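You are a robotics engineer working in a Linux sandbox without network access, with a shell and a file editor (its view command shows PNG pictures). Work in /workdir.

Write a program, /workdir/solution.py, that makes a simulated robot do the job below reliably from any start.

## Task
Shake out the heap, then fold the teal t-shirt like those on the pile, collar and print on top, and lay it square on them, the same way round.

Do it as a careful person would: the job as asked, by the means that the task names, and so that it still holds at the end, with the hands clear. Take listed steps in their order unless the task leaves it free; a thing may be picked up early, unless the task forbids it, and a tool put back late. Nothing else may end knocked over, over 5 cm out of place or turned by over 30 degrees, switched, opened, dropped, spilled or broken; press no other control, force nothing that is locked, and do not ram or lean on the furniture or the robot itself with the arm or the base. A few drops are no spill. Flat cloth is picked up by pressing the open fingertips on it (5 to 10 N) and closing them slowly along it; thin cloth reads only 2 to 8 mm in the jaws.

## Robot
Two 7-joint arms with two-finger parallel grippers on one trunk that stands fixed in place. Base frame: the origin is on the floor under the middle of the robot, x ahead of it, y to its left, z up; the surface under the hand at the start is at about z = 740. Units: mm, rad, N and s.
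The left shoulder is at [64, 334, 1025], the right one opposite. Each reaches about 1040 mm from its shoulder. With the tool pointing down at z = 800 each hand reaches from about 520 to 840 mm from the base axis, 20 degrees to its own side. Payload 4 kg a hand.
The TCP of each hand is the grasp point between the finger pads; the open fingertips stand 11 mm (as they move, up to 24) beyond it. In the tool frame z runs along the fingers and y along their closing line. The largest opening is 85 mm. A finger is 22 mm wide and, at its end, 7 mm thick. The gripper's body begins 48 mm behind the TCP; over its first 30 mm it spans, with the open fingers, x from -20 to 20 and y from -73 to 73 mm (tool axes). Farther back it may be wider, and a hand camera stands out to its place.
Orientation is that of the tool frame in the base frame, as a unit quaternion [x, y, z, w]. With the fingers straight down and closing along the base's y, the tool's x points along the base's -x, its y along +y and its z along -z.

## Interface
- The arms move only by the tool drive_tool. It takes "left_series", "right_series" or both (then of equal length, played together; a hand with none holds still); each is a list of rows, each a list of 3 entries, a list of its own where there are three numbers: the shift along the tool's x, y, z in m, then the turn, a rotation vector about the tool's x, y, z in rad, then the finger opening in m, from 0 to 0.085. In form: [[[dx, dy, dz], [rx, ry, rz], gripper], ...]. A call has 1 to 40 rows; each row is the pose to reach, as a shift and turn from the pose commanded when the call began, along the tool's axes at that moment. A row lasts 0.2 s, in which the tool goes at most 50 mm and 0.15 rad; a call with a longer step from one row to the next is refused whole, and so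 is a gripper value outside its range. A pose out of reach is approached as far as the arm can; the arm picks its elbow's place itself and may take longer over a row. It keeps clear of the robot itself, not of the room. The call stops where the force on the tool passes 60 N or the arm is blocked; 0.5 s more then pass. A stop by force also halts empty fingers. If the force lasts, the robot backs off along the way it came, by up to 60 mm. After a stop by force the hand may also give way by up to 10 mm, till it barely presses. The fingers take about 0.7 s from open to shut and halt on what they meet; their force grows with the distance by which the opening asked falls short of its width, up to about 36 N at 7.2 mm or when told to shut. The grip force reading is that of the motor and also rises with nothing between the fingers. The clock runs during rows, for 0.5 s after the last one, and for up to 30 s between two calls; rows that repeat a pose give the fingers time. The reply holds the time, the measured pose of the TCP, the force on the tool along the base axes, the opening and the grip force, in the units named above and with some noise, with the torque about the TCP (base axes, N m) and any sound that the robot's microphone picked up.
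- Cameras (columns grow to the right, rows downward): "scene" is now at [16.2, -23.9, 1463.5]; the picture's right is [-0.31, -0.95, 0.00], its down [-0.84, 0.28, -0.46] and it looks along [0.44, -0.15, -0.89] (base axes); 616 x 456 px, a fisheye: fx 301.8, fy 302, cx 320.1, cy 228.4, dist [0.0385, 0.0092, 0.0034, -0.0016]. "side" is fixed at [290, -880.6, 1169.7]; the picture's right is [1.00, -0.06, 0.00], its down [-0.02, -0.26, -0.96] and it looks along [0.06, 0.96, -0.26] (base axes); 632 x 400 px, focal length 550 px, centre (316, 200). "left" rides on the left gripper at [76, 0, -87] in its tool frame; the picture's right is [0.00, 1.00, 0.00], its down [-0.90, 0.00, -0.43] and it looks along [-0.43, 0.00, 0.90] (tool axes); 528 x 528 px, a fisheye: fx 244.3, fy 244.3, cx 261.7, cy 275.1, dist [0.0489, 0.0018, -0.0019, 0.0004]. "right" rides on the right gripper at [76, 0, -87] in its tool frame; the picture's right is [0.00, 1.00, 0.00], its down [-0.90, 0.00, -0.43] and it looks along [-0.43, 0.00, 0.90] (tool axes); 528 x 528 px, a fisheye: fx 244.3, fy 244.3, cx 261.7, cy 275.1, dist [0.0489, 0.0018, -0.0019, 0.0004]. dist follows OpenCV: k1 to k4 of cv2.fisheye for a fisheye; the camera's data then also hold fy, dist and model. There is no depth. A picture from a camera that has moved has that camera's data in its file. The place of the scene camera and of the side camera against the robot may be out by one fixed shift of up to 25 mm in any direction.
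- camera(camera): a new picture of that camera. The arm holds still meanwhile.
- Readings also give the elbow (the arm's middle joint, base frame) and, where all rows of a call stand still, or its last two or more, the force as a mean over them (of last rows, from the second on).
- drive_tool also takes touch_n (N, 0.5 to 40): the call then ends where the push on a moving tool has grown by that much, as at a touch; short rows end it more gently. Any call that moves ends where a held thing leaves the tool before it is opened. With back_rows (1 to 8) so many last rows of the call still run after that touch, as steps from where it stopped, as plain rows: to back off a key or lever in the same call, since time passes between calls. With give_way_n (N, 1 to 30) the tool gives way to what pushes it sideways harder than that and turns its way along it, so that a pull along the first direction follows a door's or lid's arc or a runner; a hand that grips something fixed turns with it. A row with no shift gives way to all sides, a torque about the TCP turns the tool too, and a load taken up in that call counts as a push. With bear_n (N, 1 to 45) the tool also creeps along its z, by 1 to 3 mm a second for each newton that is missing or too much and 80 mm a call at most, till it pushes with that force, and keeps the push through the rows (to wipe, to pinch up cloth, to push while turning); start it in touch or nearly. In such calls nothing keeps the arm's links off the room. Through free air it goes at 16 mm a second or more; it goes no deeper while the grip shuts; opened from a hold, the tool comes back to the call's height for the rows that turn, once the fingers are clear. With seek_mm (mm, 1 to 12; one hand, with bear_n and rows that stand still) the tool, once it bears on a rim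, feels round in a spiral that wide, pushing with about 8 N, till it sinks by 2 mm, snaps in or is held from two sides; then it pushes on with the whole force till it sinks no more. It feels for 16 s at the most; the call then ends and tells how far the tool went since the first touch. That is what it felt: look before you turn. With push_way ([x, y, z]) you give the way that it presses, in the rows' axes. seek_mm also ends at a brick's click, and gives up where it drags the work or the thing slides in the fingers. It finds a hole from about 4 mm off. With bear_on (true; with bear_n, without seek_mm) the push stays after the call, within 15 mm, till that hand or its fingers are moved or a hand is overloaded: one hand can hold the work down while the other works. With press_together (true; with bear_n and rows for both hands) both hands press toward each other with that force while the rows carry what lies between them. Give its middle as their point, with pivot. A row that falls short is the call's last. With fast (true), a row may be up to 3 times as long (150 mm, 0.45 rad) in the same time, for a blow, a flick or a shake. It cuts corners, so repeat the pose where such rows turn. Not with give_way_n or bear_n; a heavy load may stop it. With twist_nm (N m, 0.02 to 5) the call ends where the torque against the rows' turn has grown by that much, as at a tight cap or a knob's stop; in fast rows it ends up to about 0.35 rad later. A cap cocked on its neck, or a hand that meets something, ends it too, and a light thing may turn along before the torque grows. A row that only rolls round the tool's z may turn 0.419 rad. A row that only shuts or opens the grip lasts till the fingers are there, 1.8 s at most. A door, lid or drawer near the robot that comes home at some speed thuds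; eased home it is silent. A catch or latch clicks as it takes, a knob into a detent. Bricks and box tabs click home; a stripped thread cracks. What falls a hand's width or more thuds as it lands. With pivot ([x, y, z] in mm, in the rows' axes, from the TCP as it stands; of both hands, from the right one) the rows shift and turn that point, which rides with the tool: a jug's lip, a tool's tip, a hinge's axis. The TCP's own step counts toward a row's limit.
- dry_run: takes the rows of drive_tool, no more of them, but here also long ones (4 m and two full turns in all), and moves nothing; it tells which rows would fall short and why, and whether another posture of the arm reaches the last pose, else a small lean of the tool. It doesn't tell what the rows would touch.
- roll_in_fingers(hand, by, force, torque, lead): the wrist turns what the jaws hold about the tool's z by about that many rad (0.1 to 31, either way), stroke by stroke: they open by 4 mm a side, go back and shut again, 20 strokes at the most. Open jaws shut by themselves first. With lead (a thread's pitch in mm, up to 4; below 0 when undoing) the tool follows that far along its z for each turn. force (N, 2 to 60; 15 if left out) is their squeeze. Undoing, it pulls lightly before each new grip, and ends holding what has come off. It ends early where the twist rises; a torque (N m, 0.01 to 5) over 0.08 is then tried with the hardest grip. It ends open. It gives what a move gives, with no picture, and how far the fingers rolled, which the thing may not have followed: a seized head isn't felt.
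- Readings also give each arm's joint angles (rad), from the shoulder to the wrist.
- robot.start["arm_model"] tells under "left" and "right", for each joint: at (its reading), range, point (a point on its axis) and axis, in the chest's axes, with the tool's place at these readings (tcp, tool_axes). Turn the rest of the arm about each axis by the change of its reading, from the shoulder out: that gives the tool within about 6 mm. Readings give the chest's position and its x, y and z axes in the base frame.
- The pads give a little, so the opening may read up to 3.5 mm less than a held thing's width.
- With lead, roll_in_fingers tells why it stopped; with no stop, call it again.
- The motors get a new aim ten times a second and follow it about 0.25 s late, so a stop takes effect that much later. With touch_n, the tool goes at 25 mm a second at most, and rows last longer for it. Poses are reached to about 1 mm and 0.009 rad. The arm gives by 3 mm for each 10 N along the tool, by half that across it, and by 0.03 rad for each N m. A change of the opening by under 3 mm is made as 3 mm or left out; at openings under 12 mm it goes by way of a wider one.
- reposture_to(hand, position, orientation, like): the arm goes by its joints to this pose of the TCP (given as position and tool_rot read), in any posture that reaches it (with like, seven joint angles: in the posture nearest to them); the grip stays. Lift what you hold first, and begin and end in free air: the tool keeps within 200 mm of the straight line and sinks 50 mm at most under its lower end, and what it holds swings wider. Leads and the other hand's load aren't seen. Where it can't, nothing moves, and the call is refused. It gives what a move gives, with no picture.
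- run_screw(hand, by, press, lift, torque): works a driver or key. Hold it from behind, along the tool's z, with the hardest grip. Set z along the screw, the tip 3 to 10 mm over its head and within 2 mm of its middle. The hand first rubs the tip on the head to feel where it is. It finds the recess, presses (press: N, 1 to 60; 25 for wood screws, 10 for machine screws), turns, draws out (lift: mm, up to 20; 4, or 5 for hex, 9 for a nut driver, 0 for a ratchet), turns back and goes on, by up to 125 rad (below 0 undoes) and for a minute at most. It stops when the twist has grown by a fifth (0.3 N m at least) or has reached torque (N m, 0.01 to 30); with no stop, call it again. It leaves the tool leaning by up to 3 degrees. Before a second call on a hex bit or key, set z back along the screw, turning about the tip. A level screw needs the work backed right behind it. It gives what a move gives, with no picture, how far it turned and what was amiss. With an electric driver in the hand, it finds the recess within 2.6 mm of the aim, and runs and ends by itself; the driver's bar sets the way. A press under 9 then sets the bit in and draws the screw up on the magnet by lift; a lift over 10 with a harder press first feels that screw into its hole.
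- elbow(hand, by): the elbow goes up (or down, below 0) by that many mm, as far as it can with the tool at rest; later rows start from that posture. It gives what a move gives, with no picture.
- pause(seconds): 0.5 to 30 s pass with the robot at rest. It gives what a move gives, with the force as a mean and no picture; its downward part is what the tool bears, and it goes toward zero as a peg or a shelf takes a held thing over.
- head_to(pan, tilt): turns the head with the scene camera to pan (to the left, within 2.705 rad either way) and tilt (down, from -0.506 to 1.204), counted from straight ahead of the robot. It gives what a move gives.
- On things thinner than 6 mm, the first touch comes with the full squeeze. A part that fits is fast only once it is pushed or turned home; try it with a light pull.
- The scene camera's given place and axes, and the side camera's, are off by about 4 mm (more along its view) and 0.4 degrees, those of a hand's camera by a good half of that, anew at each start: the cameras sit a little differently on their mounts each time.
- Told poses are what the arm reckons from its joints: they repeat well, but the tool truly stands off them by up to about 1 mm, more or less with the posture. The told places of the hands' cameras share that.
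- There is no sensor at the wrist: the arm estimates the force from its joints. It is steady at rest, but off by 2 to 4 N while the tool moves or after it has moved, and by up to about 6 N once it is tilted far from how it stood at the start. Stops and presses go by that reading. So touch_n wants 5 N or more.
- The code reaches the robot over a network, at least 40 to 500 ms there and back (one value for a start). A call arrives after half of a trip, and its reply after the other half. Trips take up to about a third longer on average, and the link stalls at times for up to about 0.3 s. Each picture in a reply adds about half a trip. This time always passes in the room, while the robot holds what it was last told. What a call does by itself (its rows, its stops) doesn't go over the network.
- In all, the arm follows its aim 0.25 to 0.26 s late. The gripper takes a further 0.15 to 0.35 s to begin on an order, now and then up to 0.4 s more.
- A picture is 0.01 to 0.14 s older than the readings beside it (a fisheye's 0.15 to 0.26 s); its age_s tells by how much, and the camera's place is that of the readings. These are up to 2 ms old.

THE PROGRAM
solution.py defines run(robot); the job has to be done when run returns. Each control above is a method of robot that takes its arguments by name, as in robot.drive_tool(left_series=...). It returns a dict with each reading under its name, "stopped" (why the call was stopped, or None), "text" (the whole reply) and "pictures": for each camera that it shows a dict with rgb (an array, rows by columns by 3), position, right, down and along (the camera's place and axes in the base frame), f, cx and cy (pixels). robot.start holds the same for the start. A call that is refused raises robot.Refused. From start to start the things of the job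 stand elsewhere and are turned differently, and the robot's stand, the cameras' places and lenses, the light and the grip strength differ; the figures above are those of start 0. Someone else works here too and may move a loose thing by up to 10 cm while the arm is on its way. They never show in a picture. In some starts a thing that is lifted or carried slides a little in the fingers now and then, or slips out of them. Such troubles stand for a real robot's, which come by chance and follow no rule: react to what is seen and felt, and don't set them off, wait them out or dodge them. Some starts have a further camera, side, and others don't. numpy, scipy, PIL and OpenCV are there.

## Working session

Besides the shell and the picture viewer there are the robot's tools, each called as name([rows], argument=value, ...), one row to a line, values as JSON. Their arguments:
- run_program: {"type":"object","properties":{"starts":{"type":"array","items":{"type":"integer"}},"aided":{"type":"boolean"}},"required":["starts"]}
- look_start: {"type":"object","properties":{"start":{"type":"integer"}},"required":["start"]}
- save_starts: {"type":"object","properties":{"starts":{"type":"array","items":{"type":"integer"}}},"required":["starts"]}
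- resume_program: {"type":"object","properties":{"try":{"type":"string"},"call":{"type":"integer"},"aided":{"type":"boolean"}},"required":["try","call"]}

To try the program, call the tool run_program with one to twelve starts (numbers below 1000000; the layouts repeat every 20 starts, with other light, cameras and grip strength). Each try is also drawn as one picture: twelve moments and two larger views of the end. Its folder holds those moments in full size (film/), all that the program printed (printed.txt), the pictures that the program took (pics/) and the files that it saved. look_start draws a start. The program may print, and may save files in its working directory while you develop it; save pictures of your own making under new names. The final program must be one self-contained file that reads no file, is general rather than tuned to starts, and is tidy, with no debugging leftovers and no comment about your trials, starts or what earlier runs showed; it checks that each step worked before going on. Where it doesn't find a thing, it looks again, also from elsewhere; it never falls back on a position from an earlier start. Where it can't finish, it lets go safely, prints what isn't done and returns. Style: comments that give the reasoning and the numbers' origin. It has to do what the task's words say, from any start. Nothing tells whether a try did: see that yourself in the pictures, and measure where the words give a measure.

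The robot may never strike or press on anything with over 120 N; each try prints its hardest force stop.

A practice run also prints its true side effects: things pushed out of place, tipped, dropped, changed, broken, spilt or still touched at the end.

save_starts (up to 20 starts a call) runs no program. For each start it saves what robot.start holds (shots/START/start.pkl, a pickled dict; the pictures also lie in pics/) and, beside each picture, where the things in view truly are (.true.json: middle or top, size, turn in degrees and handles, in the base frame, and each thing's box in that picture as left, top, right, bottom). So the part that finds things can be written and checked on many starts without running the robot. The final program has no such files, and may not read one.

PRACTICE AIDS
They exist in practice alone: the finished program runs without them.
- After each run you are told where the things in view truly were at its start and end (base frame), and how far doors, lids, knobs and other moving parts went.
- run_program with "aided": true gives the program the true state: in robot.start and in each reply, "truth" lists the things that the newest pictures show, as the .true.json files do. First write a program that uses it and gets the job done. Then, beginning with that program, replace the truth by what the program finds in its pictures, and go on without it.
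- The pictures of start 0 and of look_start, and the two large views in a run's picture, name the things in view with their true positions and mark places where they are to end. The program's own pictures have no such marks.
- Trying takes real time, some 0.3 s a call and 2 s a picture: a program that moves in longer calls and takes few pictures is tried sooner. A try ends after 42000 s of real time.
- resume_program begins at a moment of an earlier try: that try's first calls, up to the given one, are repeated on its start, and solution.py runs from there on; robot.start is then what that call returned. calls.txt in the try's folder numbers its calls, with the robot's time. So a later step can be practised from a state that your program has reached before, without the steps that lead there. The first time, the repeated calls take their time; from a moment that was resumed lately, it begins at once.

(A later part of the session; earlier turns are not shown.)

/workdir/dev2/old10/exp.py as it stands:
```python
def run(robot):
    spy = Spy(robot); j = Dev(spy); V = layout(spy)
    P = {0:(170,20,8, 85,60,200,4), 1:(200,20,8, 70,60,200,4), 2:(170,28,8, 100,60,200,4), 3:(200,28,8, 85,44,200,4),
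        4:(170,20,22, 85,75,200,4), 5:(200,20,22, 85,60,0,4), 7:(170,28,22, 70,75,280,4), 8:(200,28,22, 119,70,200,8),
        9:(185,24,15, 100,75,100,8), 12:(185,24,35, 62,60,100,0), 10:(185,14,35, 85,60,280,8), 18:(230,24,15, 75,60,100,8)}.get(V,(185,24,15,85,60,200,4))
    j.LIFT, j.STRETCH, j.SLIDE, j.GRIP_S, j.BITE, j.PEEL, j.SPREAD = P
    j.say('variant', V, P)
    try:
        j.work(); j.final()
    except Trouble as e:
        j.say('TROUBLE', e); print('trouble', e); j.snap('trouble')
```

```bash
cd /workdir/dev2 && cat motion.py
```

```text
# ------------------------------------------------------------------ motion
# A pose is [x, y, z, azimuth, slope, roll, opening]: the middle of the shut
# fingertips, where the fingers point (slope 90 is straight down), and the roll
# about them (at 0 the jaws close level, with the camera on top). Blending these
# follows the arms' own joints, so long moves stay within reach.
X, Y, Z, AZIMUTH, SLOPE, ROLL, GRIP = range(7)
HANDS = ('left', 'right')
SIDE = {'left': 1, 'right': -1}
SHOULDERS = {hand: np.array([60, 330 * SIDE[hand], 1025.0]) for hand in HANDS}
UPPER_ARM, FOREARM, HAND = 421.0, 314.0, 333.0   # from robot.start['arm_model']
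TIP = 23.0                                       # shut fingertips beyond the TCP
PINCH = 40.0                                     # opening that gathers a firm ridge


def axes(pose):
    return Rotation.from_euler('ZYZ', pose[AZIMUTH:GRIP] + [0, 90, 180], degrees=True)


def pointing(pose):
    return axes(pose).apply([0, 0, 1])


def with_axes(pose, rotation):
    """The pose given another orientation, in the angles nearest to its own."""
    z = rotation.apply([0, 0, 1])
    slope = np.degrees(np.arcsin(np.clip(-z[2], -1, 1)))
    swing = wrap(heading(z) - pose[AZIMUTH]) if slope < 89.9 else 0
    if abs(swing) > 90:
        swing, slope = wrap(swing + 180), 180 - slope
    new = pose + [0, 0, 0, swing, slope - pose[SLOPE], swing, 0]
    new[ROLL] += heading((axes(new).inv() * rotation).apply([1, 0, 0]))
    return new


def slope_near(hand, tip, azimuth, wanted=90.0, stretch=708):
    """The slope nearest to the wanted one that the arm can take. The elbow's
    range puts the wrist 243 to 735 from the shoulder, and the wrist bends by
    117 degrees at most; a margin is kept from all three."""
    slopes = wanted + np.arange(-140, 40, 0.25)
    along, down = towards(slopes) * HAND
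    d = tip - SHOULDERS[hand]
    out, up = np.linalg.norm(d[:2] - along[:, None] * towards(azimuth), axis=1), d[2] + down
    span = np.hypot(out, up)
    inner = np.arccos(np.clip((span ** 2 + FOREARM ** 2 - UPPER_ARM ** 2) / (2 * span * FOREARM), -1, 1))
    bend = np.degrees(np.arctan2(up, out) - inner) + slopes
    excess = np.maximum.reduce([span - stretch, 262 - span, bend - 104, 0 * span])
    return slopes[np.lexsort((abs(slopes - wanted), excess))[0]]


def within_reach(hand, pose):
    pose = np.array(pose, float)
    pose[SLOPE] = slope_near(hand, pose[:3], pose[AZIMUTH], pose[SLOPE], 728)
    return pose


def tilt(frame, lean, pitch):
    """Turns a hand that points down: first sideways, to the shirt's right, then
    forward, towards its collar."""
    return Rotation.from_euler('ZYX', np.c_[frame.angle + 0 * lean, -pitch, -lean], degrees=True)


def tilt_near(hand, tip, frame, lean):
    """The lean and pitch that reach the tip. Pitch only rolls a held crease
    about itself, while lean skews the cloth, so lean is the last to change."""
    leans, pitches = (a.ravel() for a in np.meshgrid(lean + np.arange(-30, 31.0), np.arange(0, 86.0)))
    wrist = tip - tilt(frame, leans, pitches).apply([0, 0, -HAND])
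    span = np.linalg.norm(wrist - SHOULDERS[hand], axis=1)
    strain = np.interp(span, [700, 725, 825], [0, 40, 4000])
    best = (strain + 5 * abs(leans - lean) + pitches).argmin()
    return leans[best], pitches[best]


def across(before, tip, frame, lean, pitch):
    """The next pose after that one, with the jaws closing along the shirt."""
    upright = axes(np.array([0, 0, 0, -90, 90, 0, 0]))
    return with_axes(np.r_[tip, before[3:]], tilt(frame, lean, pitch)[0] * upright)


def resting(pose, surface):
    """The pose lowered till the lower fingertip is at that height. The tips
    draw back as they open (23.7 to 10.6 beyond the TCP) and are 22 by 8."""
    x, y, z = axes(pose).as_matrix()[2]
    beyond = np.interp(pose[GRIP], [0, 25, 40, 60, 85], [23.7, 23.4, 21.7, 18.4, 10.6]) - TIP
    low = pose.copy()
    low[Z] = surface - beyond * z + 8 * abs(x) + (pose[GRIP] / 2 + 4) * abs(y)
    return low


class Arms:
    def __init__(self, robot):
        self.robot = robot
        self.reply = robot.start
        self.pose = {}

    def call(self, control, **arguments):
        try:
            self.reply = control(**arguments)
        except self.robot.Refused as refusal:
            raise Trouble(f'a call was refused: {refusal}') from refusal

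    def look(self, camera):
        return self.robot.camera(camera=camera)['pictures'][camera]

    def at(self, hand, tip, roll=None, camera=None, grip=None, slope=None, azimuth=None):
        """A pose for this fingertip place; what isn't given stays or is chosen
        for ease. camera is the heading of the side that the hand's camera is on."""
        tip = np.array(tip, float)
        if azimuth is None:
            azimuth = heading(tip - SHOULDERS[hand])
        if slope is None:
            slope = slope_near(hand, tip, azimuth)
        if camera is not None:
            roll = wrap(azimuth - camera)
        return np.array([*tip, azimuth, slope,
                         self.pose[hand][ROLL] if roll is None else roll,
                         self.pose[hand][GRIP] if grip is None else grip], float)

    def over(self, hand, tip, closing, grip=PINCH):
        """A pose whose jaws close level along that heading. Where it must slope
        for reach it does so across the closing line, so both tips touch."""
        tip = np.array(tip, float)
        natural = heading(tip - SHOULDERS[hand])
        camera = natural + wrap(2 * (closing + 90 - natural)) / 2
        if slope_near(hand, tip, camera) == 90:
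            return self.at(hand, tip, camera=camera, grip=grip, slope=90)
        return self.at(hand, tip, roll=0, grip=grip, azimuth=camera)

    def shifted(self, hand, by=(0, 0, 0), grip=None):
        pose = self.pose[hand] + [*by, 0, 0, 0, 0]
        if grip is not None:
            pose[GRIP] = grip
        return pose

    def reposture(self, hand, pose, like):
        self.call(self.robot.reposture_to, hand=hand, like=like,
                  position=(pose[:3] - TIP * pointing(pose)).tolist(),
                  orientation=axes(pose).as_quat().tolist())
        self.pose[hand] = pose

    def move(self, step=45, hold=0, **ways):
        """Takes hands together through a pose or a list of poses each, at step
        mm a row (0.2 s); hold rows at the end stand still."""
        turn = 0.13 if step <= 50 else 0.3            # rad a row, under the limits
        ways = {hand: np.vstack([self.pose[hand], way]).astype(float) for hand, way in ways.items()}
        rows = {hand: [] for hand in ways}
        for legs in zip(*(zip(way, way[1:]) for way in ways.values())):
            count = 1
            while True:
                blends = {hand: [within_reach(hand, pose) for pose in np.linspace(a, b, count + 1)]
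                          for hand, (a, b) in zip(ways, legs)}
                steps = [self.row(p, q) for poses in blends.values() for p, q in zip(poses, poses[1:])]
                worst = max(max(np.linalg.norm(shift) * 1000 / step, np.linalg.norm(spin) / turn)
                            for shift, spin, _ in steps)
                if worst <= 1:
                    break
                if count > 100:
                    raise Trouble('a move leads out of reach')
                count = max(count + 1, int(count * worst))
            for hand, (_, b) in zip(ways, legs):
                rows[hand] += [np.r_[pose[:GRIP], b[GRIP]] for pose in blends[hand][1:]]
        self.play({hand: poses + poses[-1:] * hold for hand, poses in rows.items()}, fast=step > 50)

    def play(self, rows, fast):
        """Sends poses as rows, which count from the pose last commanded. A call
        takes 40, and its turns are kept well under half a circle."""
        while any(rows.values()):
            series = {hand: [] for hand in rows}
            for poses in list(zip(*rows.values()))[:40]:
                entries = [self.row(self.pose[hand], pose) for hand, pose in zip(rows, poses)]
                if max(np.linalg.norm(entry[1]) for entry in entries) > 2.7:
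                    break
                for hand, entry in zip(rows, entries):
                    series[hand].append(entry)
            self.call(self.robot.drive_tool, fast=fast,
                      **{hand + '_series': entries for hand, entries in series.items()})
            stopped = self.reply['stopped']
            done = sent = min(map(len, series.values()))
            for hand, poses in rows.items():
                rotation = Rotation.from_quat(self.reply[hand + '_tool_rot'])
                tip = self.reply[hand + '_position'] + rotation.apply([0, 0, TIP])
                gaps = [np.linalg.norm(tip - pose[:3]) for pose in poses[:sent]]
                if stopped or gaps[-1] > 15:
                    done = 1 + int(np.argmin(gaps))
                    self.pose[hand] = with_axes(np.r_[tip, poses[done - 1][3:]], rotation)
                    stopped = stopped or f'the {hand} arm fell short'
                else:
                    self.pose[hand] = poses[sent - 1]
            # Cloth that slips from one hand is carried on by the other, so that
            # it is not dropped; the next check of the grip tells of it.
            if stopped and 'left the tool' not in stopped:
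                raise Trouble(stopped)
            rows = {hand: poses[done:] for hand, poses in rows.items()}
            if stopped and any(rows.values()):
                return self.move(step=70 if fast else 45, **rows)

    @staticmethod
    def row(start, pose):
        back = axes(start).inv()
        shift = pose[:3] - start[:3] - TIP * (pointing(pose) - pointing(start))
        return [(back.apply(shift) / 1000).tolist(), (back * axes(pose)).as_rotvec().tolist(),
                float(pose[GRIP]) / 1000]

    def holds(self, hand):
        """Cloth reads 2 to 8 in shut jaws; empty ones read 0."""
        return self.pose[hand][GRIP] == 0 and self.reply[hand + '_opening'] > 1

    def check_hold(self, *hands):
        for hand in hands:
            if not self.holds(hand):
                raise Trouble(f'the {hand} hand is empty')

    def pinch(self, *hands, surface=TABLE):
        """With the tips at the table's height the cloth under them takes 5 to
        10 N, as the arm gives by 3 mm for 10 N. A miss is tried again harder."""
        open_poses = {hand: self.pose[hand] for hand in hands}
        for depth in (0, 1.5):
            missing = [hand for hand in hands if not self.holds(hand)]
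            if not missing:
                break
            if depth:
                self.move(**{hand: resting(open_poses[hand], surface + 25) for hand in missing}, hold=3)
            self.move(**{hand: resting(open_poses[hand], surface - depth) for hand in missing})
            self.move(**{hand: resting(self.shifted(hand, grip=0), surface - depth) for hand in missing},
                      hold=3)
        self.check_hold(*hands)

    def shake(self, *hands):
        """Two jerks. They go down and back, which tautens the cloth rather than
        throwing it over the fingers."""
        self.play({hand: [self.shifted(hand, [0, 0, dz]) for dz in (-100, -100, 0, 0) * 2 + (0,)]
                   for hand in hands}, fast=True)
        self.check_hold(*hands)
```

```bash
cd /workdir/dev2 && cat job.py
```

```text
# --------------------------------------------------------------------- job
class Lay:
    """The face-up shirt, measured in its own frame."""

    def __init__(self, chart, frame):
        self.frame = frame
        self.print = print_on(chart, frame)
        self.t, self.s = np.meshgrid(np.arange(-60, 780, CELL), np.arange(-420, 421, CELL), indexing='ij')
        self.cloth = largest(read(chart, frame.at(self.t, self.s)) > 0)

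    def edge(self, side, t0, t1, share=50):
        """How far out the cloth reaches on that side between t0 and t1: as a
        rule (share 50) or at most (100)."""
        rows = (self.t[:, 0] >= t0) & (self.t[:, 0] <= t1)
        return np.percentile(np.where(self.cloth, side * self.s, -999)[rows].max(1), share) + 1

    def end(self, s, way=1):
        """The t of the hem (way 1) or of the shoulder (way -1) around s."""
        columns = abs(self.s[0] - s) <= 12
        return way * (np.median(np.where(self.cloth, way * self.t, -999)[:, columns].max(0)) + 1)


class Job(Arms):
    PARKED = {'left': [430, 420, 1060], 'right': [430, -620, 1060]}
    UPPER, LOWER = (80, 200), (520, 620)         # where the sides are measured
    LIFT = 190
    STRETCH = 22
    SLIDE = 28
    HALF = 136
    FLAP = 108
    INSET = 55
    TURN = (0, 0)
    SAME = True
    PEEL = 200
    SPREAD = 4
    BITE = 60

    def __init__(self, robot):
        super().__init__(robot)
        self.pile = None
        self.hem_corner = None                   # its direction, if known; see regain_corner

    # -- looking
    def view(self, place):
        """A picture from the right hand's camera, held 450 over that place."""
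        self.move(right=self.at('right', [place[0] - 76, place[1], 1090], camera=0, grip=85), step=90, hold=1)
        return self.look('right')

    def find_pile(self):
        """Searches for the pile, then measures it from straight above, where
        its outline is that at about 20 below its top."""
        points, normals = rim(outline(HALF_FOLDED, HALF_FOLDED, FOLDED_LENGTH))
        places = [(480, -480), (480, -800), (760, -480), (480, -120)]
        if self.pile is not None:
            places.insert(0, self.pile.at(FOLDED_LENGTH / 2, 0))
        for place in places:
            with suppress(Trouble):
                for _ in range(3):
                    chart = plan([self.view(place)], PILE_TOP - 20)
                    pile, score = fit(chart, points, normals, search_pile(chart))
                    middle = pile.at(FOLDED_LENGTH / 2, 0)
                    if score > 0.5 and np.linalg.norm(middle - place) < 40:
                        self.pile = pile
                        return
                    place = middle
        raise Trouble('the pile was not found')

    def find_shirt(self):
        """The loose shirt's patch on the table, or None if there is none."""
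        for place in (450, -150), (750, -150), (750, -550), (450, -850):
            pictures = [self.view(place)]
            with suppress(Trouble):
                pictures.append(self.view(GRID[cloth_in(plan(pictures, pile=self.pile))].mean(0)))
                return cloth_in(plan(pictures, TABLE + 10, self.pile))
        return None

    def lane(self):
        """The y midway between the table's left edge and the pile."""
        edge = self.pile.at([0, FOLDED_LENGTH], HALF_FOLDED)[:, 1].max()
        return np.clip((TABLE_LEFT + edge) / 2, -130, -72)

    # -- shaking out
    def take_end(self, direction=None):
        """The right hand pinches the shirt's end in that direction, or else the
        one that sticks out farthest."""
        for _ in range(4):
            cloth = self.find_shirt()
            if cloth is None:
                raise Trouble('the shirt was not found')
            tip = loose_end(cloth) if direction is None else extreme(cloth, direction)
            spot, outward = corner_of(cloth, tip, 18)
            self.move(right=self.over('right', [*spot, 930], heading(outward) + 90, 85), step=90, hold=1)
            # It may have been moved meanwhile: is the tip still the tip?
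            chart = plan([self.look('right')], TABLE + 10, self.pile)
            if read(chart, np.array([spot]))[0] > 0 >= read(chart, np.array([tip + 25 * outward]))[0]:
                self.move(right=self.over('right', [*spot, 800], heading(outward) + 90))
                self.pinch('right')
                return
        raise Trouble('the shirt does not stay in place')

    def lowest(self, axis):
        """The camera's place and a point on its ray to 25 above the lowest tip
        of the hanging shirt, which is sought in the upright plane of the axis."""
        picture = self.look('left')
        across = towards(heading(axis - picture['position'][:2]) + 90)
        z, s = np.meshgrid(np.arange(930, 1450, CELL), np.arange(-250, 250, CELL), indexing='ij')
        points = np.dstack([axis + s[..., None] * across, z])
        cloth = largest(sample(tealness(picture), project(picture, points)) > 0)
        row = cloth.any(1).argmax()
        if cloth[:-20].sum() < 500:
            raise Trouble('no tip hangs down from the right hand')
        labels, _ = ndimage.label(cloth[:row + 13])
        return picture['position'], points[row + 12, labels[-1] == labels[row].max()].mean(0)

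    def take_lowest(self):
        """The lowest point of a hanging shirt is a corner, and if it hangs by a
        corner, the one opposite. The left hand takes it from the side, and the
        two hands stretch the shirt out level."""
        axis = np.array([600.0, -200.0])

        def beside(spot, back, azimuth, grip=85):
            # Level, with the camera underneath, clear of the cloth.
            return np.array([*(spot[:2] - back * towards(azimuth)), spot[2], azimuth, 0, -180, grip])

        eye = np.r_[axis, 1070]
        rise = np.clip(1150 - self.pose['right'][Z], 0, 140)
        self.move(right=[self.shifted('right', [0, 0, rise])]
                  + [self.at('right', [*axis, max(z, self.pose['right'][Z])], roll=0) for z in (1150, 1450)]
                  + [self.at('right', [*axis, 1780], roll=0)],
                  left=[self.at('left', [480, 280, 1060], roll=-100, grip=85),
                        [560, 245, 1040, -90, 75, -180, 85], [600, 130, 1045, -90, 35, -180, 85],
                        beside(eye, 217, -95)], step=70)
        self.shake('right')
        rays = []
        for azimuth, hold in ((-100, 5), (-65, 1)):
            self.move(left=beside(eye, 137, azimuth), hold=hold)
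            origin, point = self.lowest(axis)
            rays.append((origin, unit(point - origin)))
        (a, u), (b, v) = rays
        i, j = np.linalg.lstsq(np.c_[u, -v], b - a, rcond=None)[0]
        spot = (a + i * u + b + j * v) / 2
        if np.linalg.norm(spot[:2] - axis) > 130:
            raise Trouble('the two views of the lowest tip disagree')
        self.move(left=[beside(spot, 67, -80), beside(spot, -26, -80)])
        self.move(left=self.shifted('left', grip=0), hold=2)
        self.check_hold(*HANDS)
        span = np.linalg.norm(self.pose['right'][:3] - spot) - 12
        self.move(left=[self.at('left', [580, 50, spot[2] + 90], -180, azimuth=-80, slope=45),
                        self.at('left', [520, 220, 1330], -90)],
                  right=[self.at('right', [560, -340, 1560], -45),
                         self.at('right', [520, 280 - span, 1330], -90)], step=70)
        self.check_hold(*HANDS)
        return span

    def sweep(self, ys, path, step=70):
        """Both hands along the same (x, z) path, each at its own y."""
        self.move(step=step, **{hand: [self.at(hand, [x, y, z]) for x, z in path] for hand, y in zip(HANDS, ys)})

    def release(self, away, opening=30):
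        """Opens only as far as frees the ridge, and draws off sideways and up."""
        self.move(**{hand: self.shifted(hand, grip=opening) for hand in away}, hold=3)
        with suppress(Trouble):                      # empty hands may fall short
            self.move(**{hand: [self.shifted(hand, [*way, 15]), self.shifted(hand, [*way, 75])]
                         for hand, way in away.items()})

    def take_sleeve(self, span):
        """Stretched along its diagonal and laid away from the robot, the shirt
        trails its other sleeve on the table, nearer to the hand that has the
        hem. If that is the left one, it changes over to this sleeve."""
        if span < 620:                               # the diagonal is 790, less the grips
            raise Trouble('the shirt is not held by opposite corners')
        ys = (250, 250 - span)
        self.sweep(ys, [(520, 1330)] * 3, step=45)
        self.sweep(ys, [(380, 1300), (400, 1200), (800, 930)])
        self.check_hold(*HANDS)
        # The head camera's place may be out by 25, so keep well off the pile.
        chart = plan([self.look('scene')]) * (self.pile.local(GRID)[1] > HALF_FOLDED + 50)
        if extreme(cloth_in(chart), [-1, 0])[1] < np.mean(ys):
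            raise Trouble('the right hand has the hem, not a sleeve')
        self.move(left=self.at('left', [800, 160, 810]), step=70)
        self.move(left=self.shifted('left', grip=50), hold=2)
        self.move(left=[self.shifted('left', [0, 0, 140]),
                        self.at('left', [500, 0, 1000], camera=0, grip=85)], step=90, hold=1)
        cloth = cloth_in(plan([self.look('left')], pile=self.pile))
        spot, outward = corner_of(cloth, extreme(cloth, [-1, 0.25]))
        self.move(left=self.over('left', [*spot, 790], heading(outward) + 90), step=70)
        self.pinch('left')

    def lay_by_sleeves(self):
        """Hung by both sleeves and laid away from the robot, the shirt shows
        its hem corners."""
        y = self.lane()
        self.move(left=[self.shifted('left', [0, 0, 120]), self.at('left', [520, y + 300, 1420], 90)],
                  right=[self.shifted('right', [0, 0, 70]), self.at('right', [520, y - 300, 1420], -90)],
                  step=70)
        ys = (y + 325, y - 325)                      # the sleeve tips are 710 apart
        self.sweep(ys, [(520, 1420)] * 2, step=45)
        self.shake(*HANDS)
        self.sweep(ys, [(300, 1360), (250, 1280), (280, 1190), (560, 890), (800, 800), (815, 765)])
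        self.release({hand: [0, 20 * SIDE[hand]] for hand in HANDS}, 40)

    def take_hem(self):
        y = self.lane()
        self.move(step=90, hold=1, **{hand: self.at(hand, [360, y + 220 * SIDE[hand], 1020], camera=0, grip=85)
                                      for hand in HANDS})
        cloth = cloth_in(plan([self.look(hand) for hand in HANDS], pile=self.pile))
        spots = {hand: corner_of(cloth, extreme(cloth, [-1, 0.8 * SIDE[hand]]), 25)[0] for hand in HANDS}
        hem = spots['left'] - spots['right']
        if not 380 < np.linalg.norm(hem) < 480:
            raise Trouble('the hem does not lie open')
        self.move(step=90, **{hand: [self.at(hand, [*spots[hand], z], camera=heading(-SIDE[hand] * hem),
                                             grip=PINCH, slope=90) for z in (850, 790)] for hand in HANDS})
        self.pinch(*HANDS)

    def lay_by_hem(self):
        """Hung by the hem, the collar falls open. Laid towards the robot, the
        shirt comes down face up with the collar away, as on the pile."""
        y = self.lane()
        ys = (y + 221, y - 221)
        self.move(step=70, **{hand: [self.shifted(hand, [0, 0, 120]),
                                     self.at(hand, [450, y - 5 * SIDE[hand], 1200], 70 * SIDE[hand]),
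                                     self.at(hand, [520, y, 1540], 70 * SIDE[hand])]
                              for hand, y in zip(HANDS, ys)})
        self.shake(*HANDS)
        self.sweep(ys, [(750, 1500), (900, 1470), (955, 1425)], step=55)
        self.check_hold(*HANDS)
        self.sweep(ys, [(945, 1385), (770, 1210), (600, 1040), (450, 900), (330, 795), (275, 756)], step=55)
        self.release({hand: [-15, 0] for hand in HANDS})
        return Frame([275 + LENGTH - 30, y], 0)

    def spread(self):
        """From a corner in the right hand to the shirt flat and face up."""
        self.take_sleeve(self.take_lowest())
        self.lay_by_sleeves()
        for _ in range(2):
            self.take_hem()
            lay, flat = self.measure(self.lay_by_hem())
            self.hem_corner = (-1, 0.8 if lay.print else -0.8)
            if flat and not lay.print:
                raise Trouble('the shirt lies face down')
            widths = [lay.edge(1, t, t + 60) + lay.edge(-1, t, t + 60) for t in (330, 450, 570)]
            if flat and min(widths) > 2 * HALF_BODY - 35 and lay.end(0) > LENGTH - 60:
                return lay
        raise Trouble('the shirt does not lie flat')

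    # -- folding
    def measure(self, guess, left=None, right=None):
        """The shirt as it lies, and whether its collar and shoulders are there."""
        y = guess.origin[1]
        (lx, ly), (rx, ry) = (self.pose[hand][:2] for hand in HANDS)
        self.move(step=90,
                  left=[self.at('left', [np.clip(lx, 380, 680), max(ly, y + 150), 950]),
                        self.at('left', self.PARKED['left'], 0)],
                  right=[self.at('right', [np.clip(rx, 380, 680), min(ry, y - 100), 950]),
                         self.at('right', [370, y, 1090], camera=0, grip=85)])
        chart = plan([self.view((x, y)) for x in (446, 760)], pile=self.pile)
        points, normals = rim(outline(left, right))
        frame, _ = fit(chart, points, normals, guess)
        # The sleeves and sides lie as they please; the collar tells the middle.
        collar = (points[:, 0] < 50) & (abs(points[:, 1]) < 125)
        frame, score = fit(chart, points[collar], normals[collar], frame, ((6, 30, 0), (3, 6, 0), (2, 2, 0)))
        return Lay(chart, frame), score > 0.4

    def tuck(self, lay, side, at_shoulder, at_hem, slide):
        """Folds one side under."""
        far, near = HANDS[::side]
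        frame = lay.frame
        grips = {far: (lay.end(side * min(at_shoulder, lay.edge(side, *self.UPPER) - 15), -1) + 22, side * at_shoulder),
                 near: (lay.end(side * min(at_hem, lay.edge(side, *self.LOWER) - 15)) - 22, side * at_hem)}
        spots = {hand: frame.at(*grips[hand]) for hand in HANDS}
        line = unit(spots[far] - spots[near])
        outward = side * np.array([-line[1], line[0]])
        closing = heading(outward)
        hover = self.over(far, [*spots[far], 785], closing)
        hover[SLOPE] = min(hover[SLOPE], 50)
        self.move(step=90, **{far: [self.at(far, [640, spots[far][1] + 120 * side, 980], 0, grip=PINCH),
                                    hover + [-20, 0, 65, 0, 0, 0, 0], hover],
                              near: [self.over(near, [400, spots[near][1] - 200 * side, 950], closing),
                                     self.over(near, [*spots[near], 850], closing),
                                     self.over(near, [*spots[near], 785], closing)]})
        self.pinch(*HANDS)
        start = dict(self.pose)
        taut = {far: line * self.STRETCH / 2, near: -line * self.STRETCH / 2}
        ridge = PINCH / 2 - 3
        ways = {hand: [] for hand in HANDS}
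        for height, inward, late in ((15, 15, 0), (self.LIFT, self.LIFT, 0), (self.LIFT, self.LIFT, 0),
                                     (self.LIFT / 2, self.LIFT / 2, 0.3), (35, 25, 0.7), (16, 0, 1)):
            for hand in HANDS:
                spot = spots[hand] + taut[hand] + outward * (slide * late - ridge - inward)
                pose = np.r_[spot, TABLE + height, start[hand][3:]]
                if hand == far:
                    lean = 40 * late + 45 * (1 - late) if height > 15 else 0
                    pose = with_axes(pose, Rotation.from_rotvec(np.r_[line, 0] * np.radians(-side * lean)) * axes(pose))
                    pose[Z] = max(pose[Z], resting(np.r_[pose[:GRIP], 30], TABLE + 3)[Z])
                ways[hand].append(pose)
        self.move(**{hand: way[:3] for hand, way in ways.items()}, step=40)
        self.move(**{hand: way[3:] for hand, way in ways.items()}, step=35)
        self.release({hand: outward * 14 for hand in HANDS})
        return Frame(frame.origin + outward * slide, frame.angle)

    def fold_side(self, lay, side, at_shoulder, at_hem):
        """Tucks a side under, again if it stays too wide or a sleeve shows."""
        for _ in range(2):
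            slide = self.SLIDE
            if side == 1:
                # Out to the table's edge, which makes room beside the pile.
                slide = max(8, TABLE_LEFT - 25 - lay.frame.at(LENGTH, at_hem)[1])
            guess = self.tuck(lay, side, at_shoulder, at_hem, slide)
            lay, flat = self.measure(guess, self.HALF, None if side == 1 else self.HALF)
            if not (flat and lay.print) or lay.edge(side, 80, 620, 5) < self.HALF - 25:
                break
            if lay.edge(side, 60, 640, 98) < self.HALF + 24:
                return lay
        raise Trouble('a side did not fold straight')

    def fold_sides(self, lay):
        half = self.HALF
        lay = self.fold_side(lay, 1, half - 4, np.clip(lay.edge(1, *self.LOWER) - self.FLAP, half - 12, half + 6))
        upper, lower = lay.edge(1, *self.UPPER), lay.edge(1, *self.LOWER)
        return self.fold_side(lay, -1, np.clip(2 * half - upper, half - 8, half + 8) + 3,
                              np.clip(2 * half - 10 - lower, half - 18, half + 4))

    def stack(self, lay):
        """Lifted across its middle, the strip folds in half by its own weight."""
        self.find_pile()
        frame, pile = lay.frame, self.pile
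        crease = FOLDED_LENGTH + 10
        left, right = (lay.edge(side, crease - 40, crease + 40) for side in (1, -1))
        middle, half = (left - right) / 2, (left + right) / 2 - self.INSET
        hang = crease - (self.BITE / 2 - 4)
        held = {'left': 60, 'right': -self.TURN[1] / 2}
        taken = {'left': 60 - self.TURN[0], 'right': self.TURN[1] / 2}

        def carry(*stations, step=35, hold=0):
            """Each station is the frame of the crease's middle, its height and the leans."""
            stations = np.array([[*f.origin, z, f.angle, leans['left'], leans['right']] for f, z, leans in stations])
            ways = {hand: [self.pose[hand]] for hand in HANDS}
            for a, b in zip(stations, stations[1:]):
                for x, y, z, angle, *leans in np.linspace(a, b, 2 + int(np.linalg.norm(b[:3] - a[:3]) / (step - 3)))[1:]:
                    here = Frame([x, y], angle)
                    tips = {hand: np.r_[here.at(0, SIDE[hand] * (half + self.SPREAD)), z] for hand in HANDS}
                    arm = tips['left'] - SHOULDERS['left']
                    short = np.r_[unit(arm[:2]), 0] * max(0, np.linalg.norm(arm) - 1056)
                    pitch = 0
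                    for hand, lean in zip(HANDS, leans):
                        lean, least = tilt_near(hand, tips[hand] - short, here, lean)
                        pitch = max(least, pitch * self.SAME)
                        ways[hand].append(across(ways[hand][-1], tips[hand] - short, here, lean, pitch))
            self.move(step=step, hold=hold, **{hand: way[1:] for hand, way in ways.items()})

        def on_table(t, z, leans=held):
            return Frame(frame.at(t, middle), frame.angle), TABLE + z, leans

        def on_pile(t, z):
            return Frame(pile.at(t, 0), pile.angle), PILE_TOP + z, held

        def above(hand, z):
            tip = [*frame.at(crease, middle + SIDE[hand] * half), z]
            return across(self.at(hand, tip, camera=frame.angle - 90, grip=self.BITE), tip, frame, taken[hand], 0)

        self.move(step=90, **{hand: [above(hand, 900), above(hand, 795)] for hand in HANDS})
        self.pinch(*HANDS)
        self.hem_corner = None
        carry(on_table(crease, 0, taken), on_table(crease - self.PEEL, 390), step=40, hold=2)
        self.check_hold(*HANDS)
        carry(on_table(crease - self.PEEL, 390), on_table(crease - 60, 450),
              on_pile(60, hang + 55), on_pile(-8, hang + 35), hold=6)
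        self.check_hold(*HANDS)
        carry(on_pile(-8, hang + 35), on_pile(-10, hang), on_pile(hang / 2 - 5, hang / 2),
              on_pile(hang - 35, 45), on_pile(hang - 2, 18))
        self.stacked = True
        self.release({hand: -pile.up * 14 for hand in HANDS}, 36)
        self.move(step=90, left=[self.at('left', [380, -250, 950]), self.at('left', self.PARKED['left'], 0)],
                  right=[self.shifted('right', [0, 0, 120]),
                         self.at('right', [*pile.at(FOLDED_LENGTH / 2 + 76, 0), 1090], camera=0, grip=85)])

    def inspect(self, strip):
        """Measures the result from above."""
        lay = Lay(plan([self.view(self.pile.at(FOLDED_LENGTH / 2, 0))], PILE_TOP + 14), self.pile)
        left, right = (lay.edge(side, 0, FOLDED_LENGTH, 98) for side in (1, -1))
        if max(left, right) > HALF_FOLDED + 25 or left + right > 2 * HALF_FOLDED + 28:
            raise Trouble('the folded shirt is too wide for the pile')
        if lay.print is None:
            raise Trouble('the print is not on top')
        top, middle, width = lay.print
        if abs(middle) > 20 or abs(top - 158) > 25 or width < 0.92 * strip.print[2]:
            raise Trouble('the folded shirt is askew or pleated')

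    # -- starting over
    stacked = False

    def park(self, hand):
        """Opens a hand and takes it up and aside."""
        self.move(**{hand: self.shifted(hand, grip=50)}, hold=3)
        x, y, z = self.pose[hand][:3]
        self.move(step=90, **{hand: [self.at(hand, [np.clip(x, 380, 680), y + 60 * SIDE[hand], np.clip(z, 950, 1500)]),
                                     self.at(hand, self.PARKED[hand], 0, grip=85)]})
        if abs(self.reply[hand + '_joint angles'][4]) > 1.5:
            self.reposture(hand, self.pose[hand], [0, 0.2, 0, 1.5, 0, 1.4, 0])

    def put_down(self, hand):
        """Lowers the shirt into the lane by one hand, and draws the held end
        out towards the robot, onto the bare table."""
        self.park(HANDS[hand == 'left'])
        x, y, z = self.pose[hand][:3]
        lane = self.lane()
        self.move(step=70, **{hand: [self.at(hand, tip) for tip in (
            [np.clip(x, 400, 650), y, np.clip(z, 1200, 1600)], [560, lane, 1600], [640, lane, 1450],
            [680, lane, 1000], [540, lane, 830], [400, lane, 765])]})
        self.release({hand: [-15, 0]})
        self.park(hand)

    def regain_corner(self):
        """Gets a true corner into the right hand, from any state."""
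        if not self.holds('left'):
            self.park('left')
            if not self.holds('right'):
                self.park('right')
                if self.stacked:
                    spot = self.pile.at(30, -85)
                    self.move(step=90, right=[self.over('right', [*spot, z], self.pile.angle + 90) for z in (950, 850)])
                    self.stacked = False
                    self.pinch('right', surface=PILE_TOP + 2)
                    self.move(right=self.at('right', [*spot, 1200]), step=70)
                else:
                    direction, self.hem_corner = self.hem_corner, None
                    self.take_end(direction)
            self.take_lowest()
        self.put_down('left')
        self.take_end((-1, 0))

    def begin(self):
        # Elbows up and wrists straight, the posture that all poses here assume.
        self.reposture('left', self.at('left', [480, 280, 1060], -100, grip=85), [0.3, 0.3, 0.2, 1.4, 0, 1.4, -1.6])
        self.reposture('right', self.at('right', [404, -480, 1090], camera=0, grip=85), [-0.4, 0.2, 0, 1.4, 0, 1.5, 0.4])
        self.call(self.robot.head_to, pan=-0.05, tilt=0.68)
        self.find_pile()

    PATIENCE = 900

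    def work(self):
        self.begin()
        first_step = self.take_end
        while True:
            try:
                first_step()
                strip = self.fold_sides(self.spread())
                self.stack(strip)
                self.inspect(strip)
                return
            except Trouble as trouble:
                if self.reply['clock'] > self.PATIENCE:
                    raise
                self.starting_over(trouble)
                first_step = self.regain_corner

    def starting_over(self, trouble):
        print(f'Starting over: {trouble}.')
```

```bash
cd /workdir/dev2 && cat hook.py exp.py; ls /workdir /workdir/dev
```

```text
# ------------------------------------------------------------ development
import time, pickle, json, sys, traceback
MOCK = False
np.set_printoptions(precision=1, suppress=True, linewidth=200)
class Spy:
    """logs every call"""
    def __init__(s, robot):
        s.r = robot; s.start = robot.start; s.Refused = robot.Refused; s.n = 0; s.t0 = time.time(); s.f = open('log.txt', 'w'); s.truth = None; s.piles = None; s.note(robot.start); s.tag = ''
    def say(s, *a): print(*a, file=s.f, flush=True)
    def note(s, r):
        T = r.get('truth') or []
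        for t in T:
            if t['name'] == 'teal t-shirt': s.truth = t
        p = [t for t in T if t['name'].startswith('folded') and t['centre'][2] > 760]
        if p: s.piles = p[0]
    def __getattr__(s, name):
        def call(**k):
            r = getattr(s.r, name)(**k); s.n += 1; s.note(r)
            st = [f.name for f in traceback.extract_stack()[:-1] if f.name not in ('call', 'play', 'move', 'look', 'run', 'work', 'view', 'spread', 'fold_sides', 'carry', '<listcomp>', '<dictcomp>', 'sweep', 'snap') and 'solution' in f.filename]
            if name == 'camera':
                c = k['camera']; tag = s.tag or st[0]; s.tag = ''
                s.say(f'#{s.n} pic {c} {tag}', *([s.truth['own_corners'], s.truth['neck'], s.truth['top_z']] if s.truth else []))
                if not MOCK: pickle.dump((s.n, c, tag, r['pictures'][c], s.truth, s.piles), open(f'p{s.n:03d}_{c}_{tag}.pkl', 'wb'))
            else:
                rows = len(k.get('left_series') or k.get('right_series') or [])
                s.say(f"#{s.n} [{time.time()-s.t0:.0f}s {r['clock']:.1f}] {name[:5]} {'/'.join(st)} ({rows})", *[f"| {h[0]} {r[h+'_position']} F{r[h+'_ft_force']} o{r[h+'_opening']}" for h in HANDS], 'STOP ' + str(r['stopped']) if r.get('stopped') else '')
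                s.say('   q', r['left_joint angles'], r['right_joint angles'])
                if 'short' in r['text'][:400] or 'could not' in r['text'][:400]: s.say('   TEXT', r['text'][:400].replace('\n', ' '))
            return r
        return call
def local_view(pics, f, z, res, T, S):
    t, s = np.meshgrid(np.arange(*T, res), np.arange(S[1], S[0], -res), indexing='ij'); P = np.dstack([f.at(t, s), np.full(t.shape, z)])
    im = np.zeros(t.shape + (3,), np.uint8); best = np.zeros(t.shape)
    for p in pics:
        uv = project(p, P); d = P - p['position']; w = -d[..., 2] / np.linalg.norm(d, axis=2) * (uv[..., 1] - p["cy"] < 38); k = w > best
        im[k] = cv2.remap(p['rgb'], uv[..., 0], uv[..., 1], cv2.INTER_CUBIC)[k]; best[k] = w[k]
    return im, (lambda t, s: (int(round((S[1] - s) / res)), int(round((t - T[0]) / res))))
def dots(im, px, poly, col=(255, 0, 0)):
    for t, s in rim(poly, 8)[0]: cv2.circle(im, px(t, s), 0, col, -1)
    return im
class Dev(Job):
    seen = []; k = 0
    def say(s, *a): s.robot.say(*a)
    def look(s, c):
        p = super().look(c); s.seen = s.seen[-3:] + [p]; return p
    def snap(s, tag, c='scene'):
        s.robot.tag = tag; return s.robot.camera(camera=c)['pictures'][c]
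    def keep(s, tag, im):
        s.k += 1; cv2.imwrite(f'v{s.k:02d}_{tag}.png', np.ascontiguousarray(im[:, :, ::-1]))
    def play(s, rows, fast):
        super().play(rows, fast); s.say('   st', json.dumps({h: v.round(3).tolist() for h, v in s.pose.items()}))
    def find_pile(s):
        super().find_pile(); t = s.robot.piles
        if t: s.say('PILE', s.pile.origin, round(s.pile.angle, 1), 'true centre at', np.array(s.pile.local(np.array(t['centre'], float))), round(wrap(t['yaw'] + 90 - s.pile.angle), 1))
    def measure(s, guess, left=None, right=None):
        L, flat = super().measure(guess, left, right)
        tag = 'A' if left is None else 'B' if right is None else 'C'
        s.say('LAY', tag, L.frame.origin, round(L.frame.angle, 1), flat, 'l', np.array([L.edge(1, t, t + 40) for t in range(60, 660, 112)]), 'r', np.array([L.edge(-1, t, t + 40) for t in range(60, 660, 112)]), 'end', np.array([L.end(v) for v in (100, 0, -100)]), 'print', np.array(L.print))
        if not MOCK:
            S = (-380, 380) if tag == 'A' else (-380, 200) if tag == 'B' else (-200, 200)
            im, px = local_view(s.seen[-2:], L.frame, 744, 1.5, (-40, 730), S); s.keep(tag, dots(im, px, outline(left, right)))
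        return L, flat
    def starting_over(s, t):
        s.say('TROUBLE', t, s.reply['clock']); s.snap('trouble'); s.troubles = s.troubles + [str(t)]
        if s.troubles.count(str(t)) >= 3: raise t
    troubles = []
    def take_sleeve(s, span):
        s.say('SPAN', round(span)); super().take_sleeve(span)
    rounds = 0; force = 0
    def inspect(s, strip):
        err = None; s.rounds += 1
        try: super().inspect(strip)
        except Trouble as e: err = e
        s.say('VERDICT', err); s.final()
        if s.rounds <= s.force: s.vary(); raise Trouble('forced')
        if err and not s.force: raise err
    def check_hold(s, *hands):
        name = traceback.extract_stack()[-2].name; super().check_hold(*hands)
        if name in s.SNAP: s.snap(name)
    SNAP = ('stack', 'shake')
    def final(s):
        p = s.seen[-1]; s.snap('final')
        if not MOCK:
            im, px = local_view([p], s.pile, 792, 1, (-50, 420), (-200, 200)); s.keep('final', dots(im, px, outline(HALF_FOLDED, HALF_FOLDED, FOLDED_LENGTH)))
        T = s.robot.truth
        if T: s.say('END corners', np.array(s.pile.local(np.array(T['corners'], float))).T.round().tolist(), 'own', np.array(s.pile.local(np.array(T['own_corners'], float))).T.round().tolist(), 'neck', np.array(s.pile.local(np.array(T['neck'], float))), 'top', T['top_z'], T['lies_open'])
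def layout(spy):
    ref = [(406,-610),(416,-560),(414,-598),(421,-587),(435,-561),(406,-501),(408,-532),(395,-496),(432,-518),(430,-562),(420,-571),(439,-627),(419,-476),(420,-507),(441,-590),(403,-558),(428,-560),(412,-510),(410,-636),(420,-560)]
    T = spy.piles['centre']; return int(np.argmin([np.hypot(T[0] - a, T[1] - b) for a, b in ref]))
def run(robot):
    spy = Spy(robot); j = Dev(spy); V = layout(spy)
    A = [(136,55,0,0,1), (136,55,0,0,0), (136,45,10,10,1), (136,65,0,0,1), (136,45,20,20,1), (136,55,10,10,0),
         (133,45,0,0,0), (139,55,20,20,0), (136,35,25,25,1), (139,65,10,10,1), (133,55,10,20,1), (136,45,10,25,0)]
    order = {11:0, 6:1, 13:2, 14:3, 15:4, 16:5, 17:6, 19:7, 0:8, 3:9, 12:10, 18:11}
    def vary():
        P = A[(order.get(V, 0) + 5 * j.rounds) % 12]
        j.HALF, j.INSET, j.TURN, j.SAME = P[0], P[1], P[2:4], P[4]; j.say('variant', V, P)
    j.vary = vary; vary(); j.force = 1; j.PATIENCE = 560
    try:
        j.work()
    except Trouble as e:
        j.say('TROUBLE final', e); print('trouble', e); j.snap('trouble')
/workdir:
dev
dev2
pics
runs
shots
solution.py
start0
view

/workdir/dev:
__pycache__
bot.py
bot2.py
bot3.py
fold.py
geo.py
hang.py
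kin.py
mk.py
mock.py
mont.py
orth.py
per.py
see.py
vv.py
zf.py
```

```bash
cd /workdir/dev; cat vv.py; ls /workdir/runs | tail -30; python3 vv.py 012 8 0.52 _final; grep -h -E "^(variant|END|VERDICT)" /workdir/runs/012*/log.txt 2>/dev/null | head -60
```

```text
import sys,glob,re,cv2,numpy as np
from mont import tile,label,runs
from geo import save
ims=[]; sc=float(sys.argv[3]); pat=sys.argv[4].split(',') if len(sys.argv)>4 else ['']
for r in sys.argv[1].split(','):
  for d in (runs(r) if '_' not in r else ['/workdir/runs/'+r]):
    for f in sorted(glob.glob(d+'/v*.png')):
        t=f.split('/')[-1][:-4]
        if not any(t.endswith(p) for p in pat): continue
        im=cv2.imread(f)[:,:,::-1]
        if im.shape[1]>600: im=im[:,:430]
        ims.append(label(cv2.resize(im,None,fx=sc,fy=sc,interpolation=cv2.INTER_AREA),d.split('start')[-1]+' '+t))
save('/workdir/view/a.png',tile(ims,int(sys.argv[2])))
010_start3
010_start4
010_start5
010_start7
010_start8
010_start9
011_start20
011_start23
011_start26
011_start31
011_start32
011_start33
011_start34
011_start35
011_start36
011_start37
011_start38
011_start39
012_start20
012_start23
012_start26
012_start31
012_start32
012_start33
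012_start34
012_start35
012_start36
012_start37
012_start38
012_start39
variant 0 (136, 35, 25, 25, 1)
VERDICT the folded shirt is too wide for the pile
END corners [[354.0, 124.0], [353.0, -133.0], [41.0, -166.0], [50.0, 162.0]] own [[72.0, 91.0], [85.0, -70.0], [105.0, 12.0], [135.0, 25.0]] neck [23.2 -5.3] top 823.0 0.3
variant 0 (136, 55, 0, 0, 0)
variant 3 (139, 65, 10, 10, 1)
VERDICT None
END corners [[362.0, -137.0], [24.0, -145.0], [46.0, 156.0], [344.0, 133.0]] own [[55.0, 48.0], [80.0, -46.0], [95.0, 4.0], [109.0, -8.0]] neck [17.9 -5.7] top 825.0 0.29
variant 3 (136, 45, 10, 10, 1)
variant 6 (136, 55, 0, 0, 0)
VERDICT the folded shirt is too wide for the pile
END corners [[356.0, 129.0], [365.0, -134.0], [43.0, -169.0], [47.0, 156.0]] own [[63.0, 110.0], [83.0, -70.0], [109.0, -14.0], [115.0, -6.0]] neck [ 18.5 -12.5] top 820.0 0.3
variant 6 (133, 45, 0, 0, 0)
variant 11 (136, 55, 0, 0, 1)
VERDICT the folded shirt is too wide for the pile
END corners [[354.0, -128.0], [32.0, -165.0], [49.0, 154.0], [353.0, 116.0]] own [[52.0, 80.0], [64.0, -51.0], [94.0, -4.0], [102.0, 27.0]] neck [ 14.3 -18.8] top 823.0 0.3
variant 11 (136, 55, 10, 10, 0)
VERDICT None
END corners [[359.0, -135.0], [35.0, -139.0], [47.0, 149.0], [349.0, 122.0]] own [[62.0, 69.0], [82.0, -47.0], [105.0, -18.0], [94.0, 17.0]] neck [21.6 -8.4] top 822.0 0.28
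variant 12 (133, 55, 10, 20, 1)
VERDICT None
END corners [[354.0, -132.0], [28.0, -139.0], [36.0, 136.0], [356.0, 116.0]] own [[43.0, 84.0], [91.0, -33.0], [103.0, 17.0], [98.0, 18.0]] neck [19.7 -5.9] top 821.0 0.28
variant 12 (136, 65, 0, 0, 1)
VERDICT None
END corners [[356.0, -137.0], [32.0, -153.0], [49.0, 153.0], [353.0, 121.0]] own [[44.0, 109.0], [80.0, -56.0], [98.0, -12.0], [108.0, 14.0]] neck [19.5 -9.3] top 824.0 0.29
variant 13 (136, 45, 10, 10, 1)
VERDICT the folded shirt is too wide for the pile
END corners [[355.0, 128.0], [363.0, -133.0], [42.0, -165.0], [36.0, 148.0]] own [[53.0, 95.0], [79.0, -68.0], [81.0, -2.0], [114.0, 16.0]] neck [20.9 13.5] top 818.0 0.3
variant 13 (139, 55, 20, 20, 0)
VERDICT None
END corners [[348.0, 134.0], [354.0, -140.0], [26.0, -132.0], [49.0, 170.0]] own [[60.0, 69.0], [97.0, -54.0], [102.0, -9.0], [110.0, -5.0]] neck [17.7  9.4] top 821.0 0.3
variant 14 (136, 65, 0, 0, 1)
VERDICT None
END corners [[347.0, 121.0], [352.0, -134.0], [36.0, -150.0], [40.0, 144.0]] own [[43.0, 100.0], [94.0, -68.0], [90.0, 10.0], [105.0, -8.0]] neck [25.  -9.4] top 820.0 0.28
variant 14 (136, 35, 25, 25, 1)
variant 15 (136, 45, 20, 20, 1)
VERDICT None
END corners [[354.0, 114.0], [352.0, -144.0], [21.0, -149.0], [38.0, 128.0]] own [[84.0, 110.0], [84.0, -48.0], [105.0, 5.0], [111.0, 36.0]] neck [ 17.9 -15.1] top 822.0 0.29
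variant 15 (139, 65, 10, 10, 1)
variant 16 (136, 55, 10, 10, 0)
VERDICT None
END corners [[356.0, 121.0], [353.0, -132.0], [36.0, -153.0], [55.0, 153.0]] own [[48.0, 56.0], [92.0, -49.0], [94.0, -3.0], [120.0, -13.0]] neck [21.7  2.4] top 818.0 0.29
variant 16 (133, 55, 10, 20, 1)
VERDICT None
END corners [[344.0, 128.0], [354.0, -136.0], [22.0, -135.0], [40.0, 152.0]] own [[45.0, 126.0], [87.0, -38.0], [116.0, -8.0], [112.0, 3.0]] neck [21.9 -3.1] top 822.0 0.28
variant 17 (133, 45, 0, 0, 0)
VERDICT the folded shirt is too wide for the pile
END corners [[361.0, 122.0], [366.0, -125.0], [50.0, -161.0], [50.0, 154.0]] own [[56.0, 98.0], [76.0, -64.0], [92.0, 2.0], [116.0, 21.0]] neck [23.1  0.6] top 818.0 0.3
variant 17 (136, 45, 10, 25, 0)
variant 18 (136, 45, 10, 25, 0)
VERDICT None
END corners [[352.0, 124.0], [358.0, -136.0], [19.0, -141.0], [37.0, 137.0]] own [[74.0, 83.0], [94.0, -44.0], [116.0, -8.0], [102.0, 35.0]] neck [19.1 -6.5] top 816.0 0.3
variant 18 (136, 45, 20, 20, 1)
variant 19 (139, 55, 20, 20, 0)
VERDICT None
END corners [[353.0, -139.0], [18.0, -136.0], [41.0, 161.0], [352.0, 131.0]] own [[67.0, 79.0], [77.0, -49.0], [93.0, -15.0], [94.0, 19.0]] neck [10.9  3.5] top 822.0 0.3
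variant 19 (136, 55, 0, 0, 1)
```

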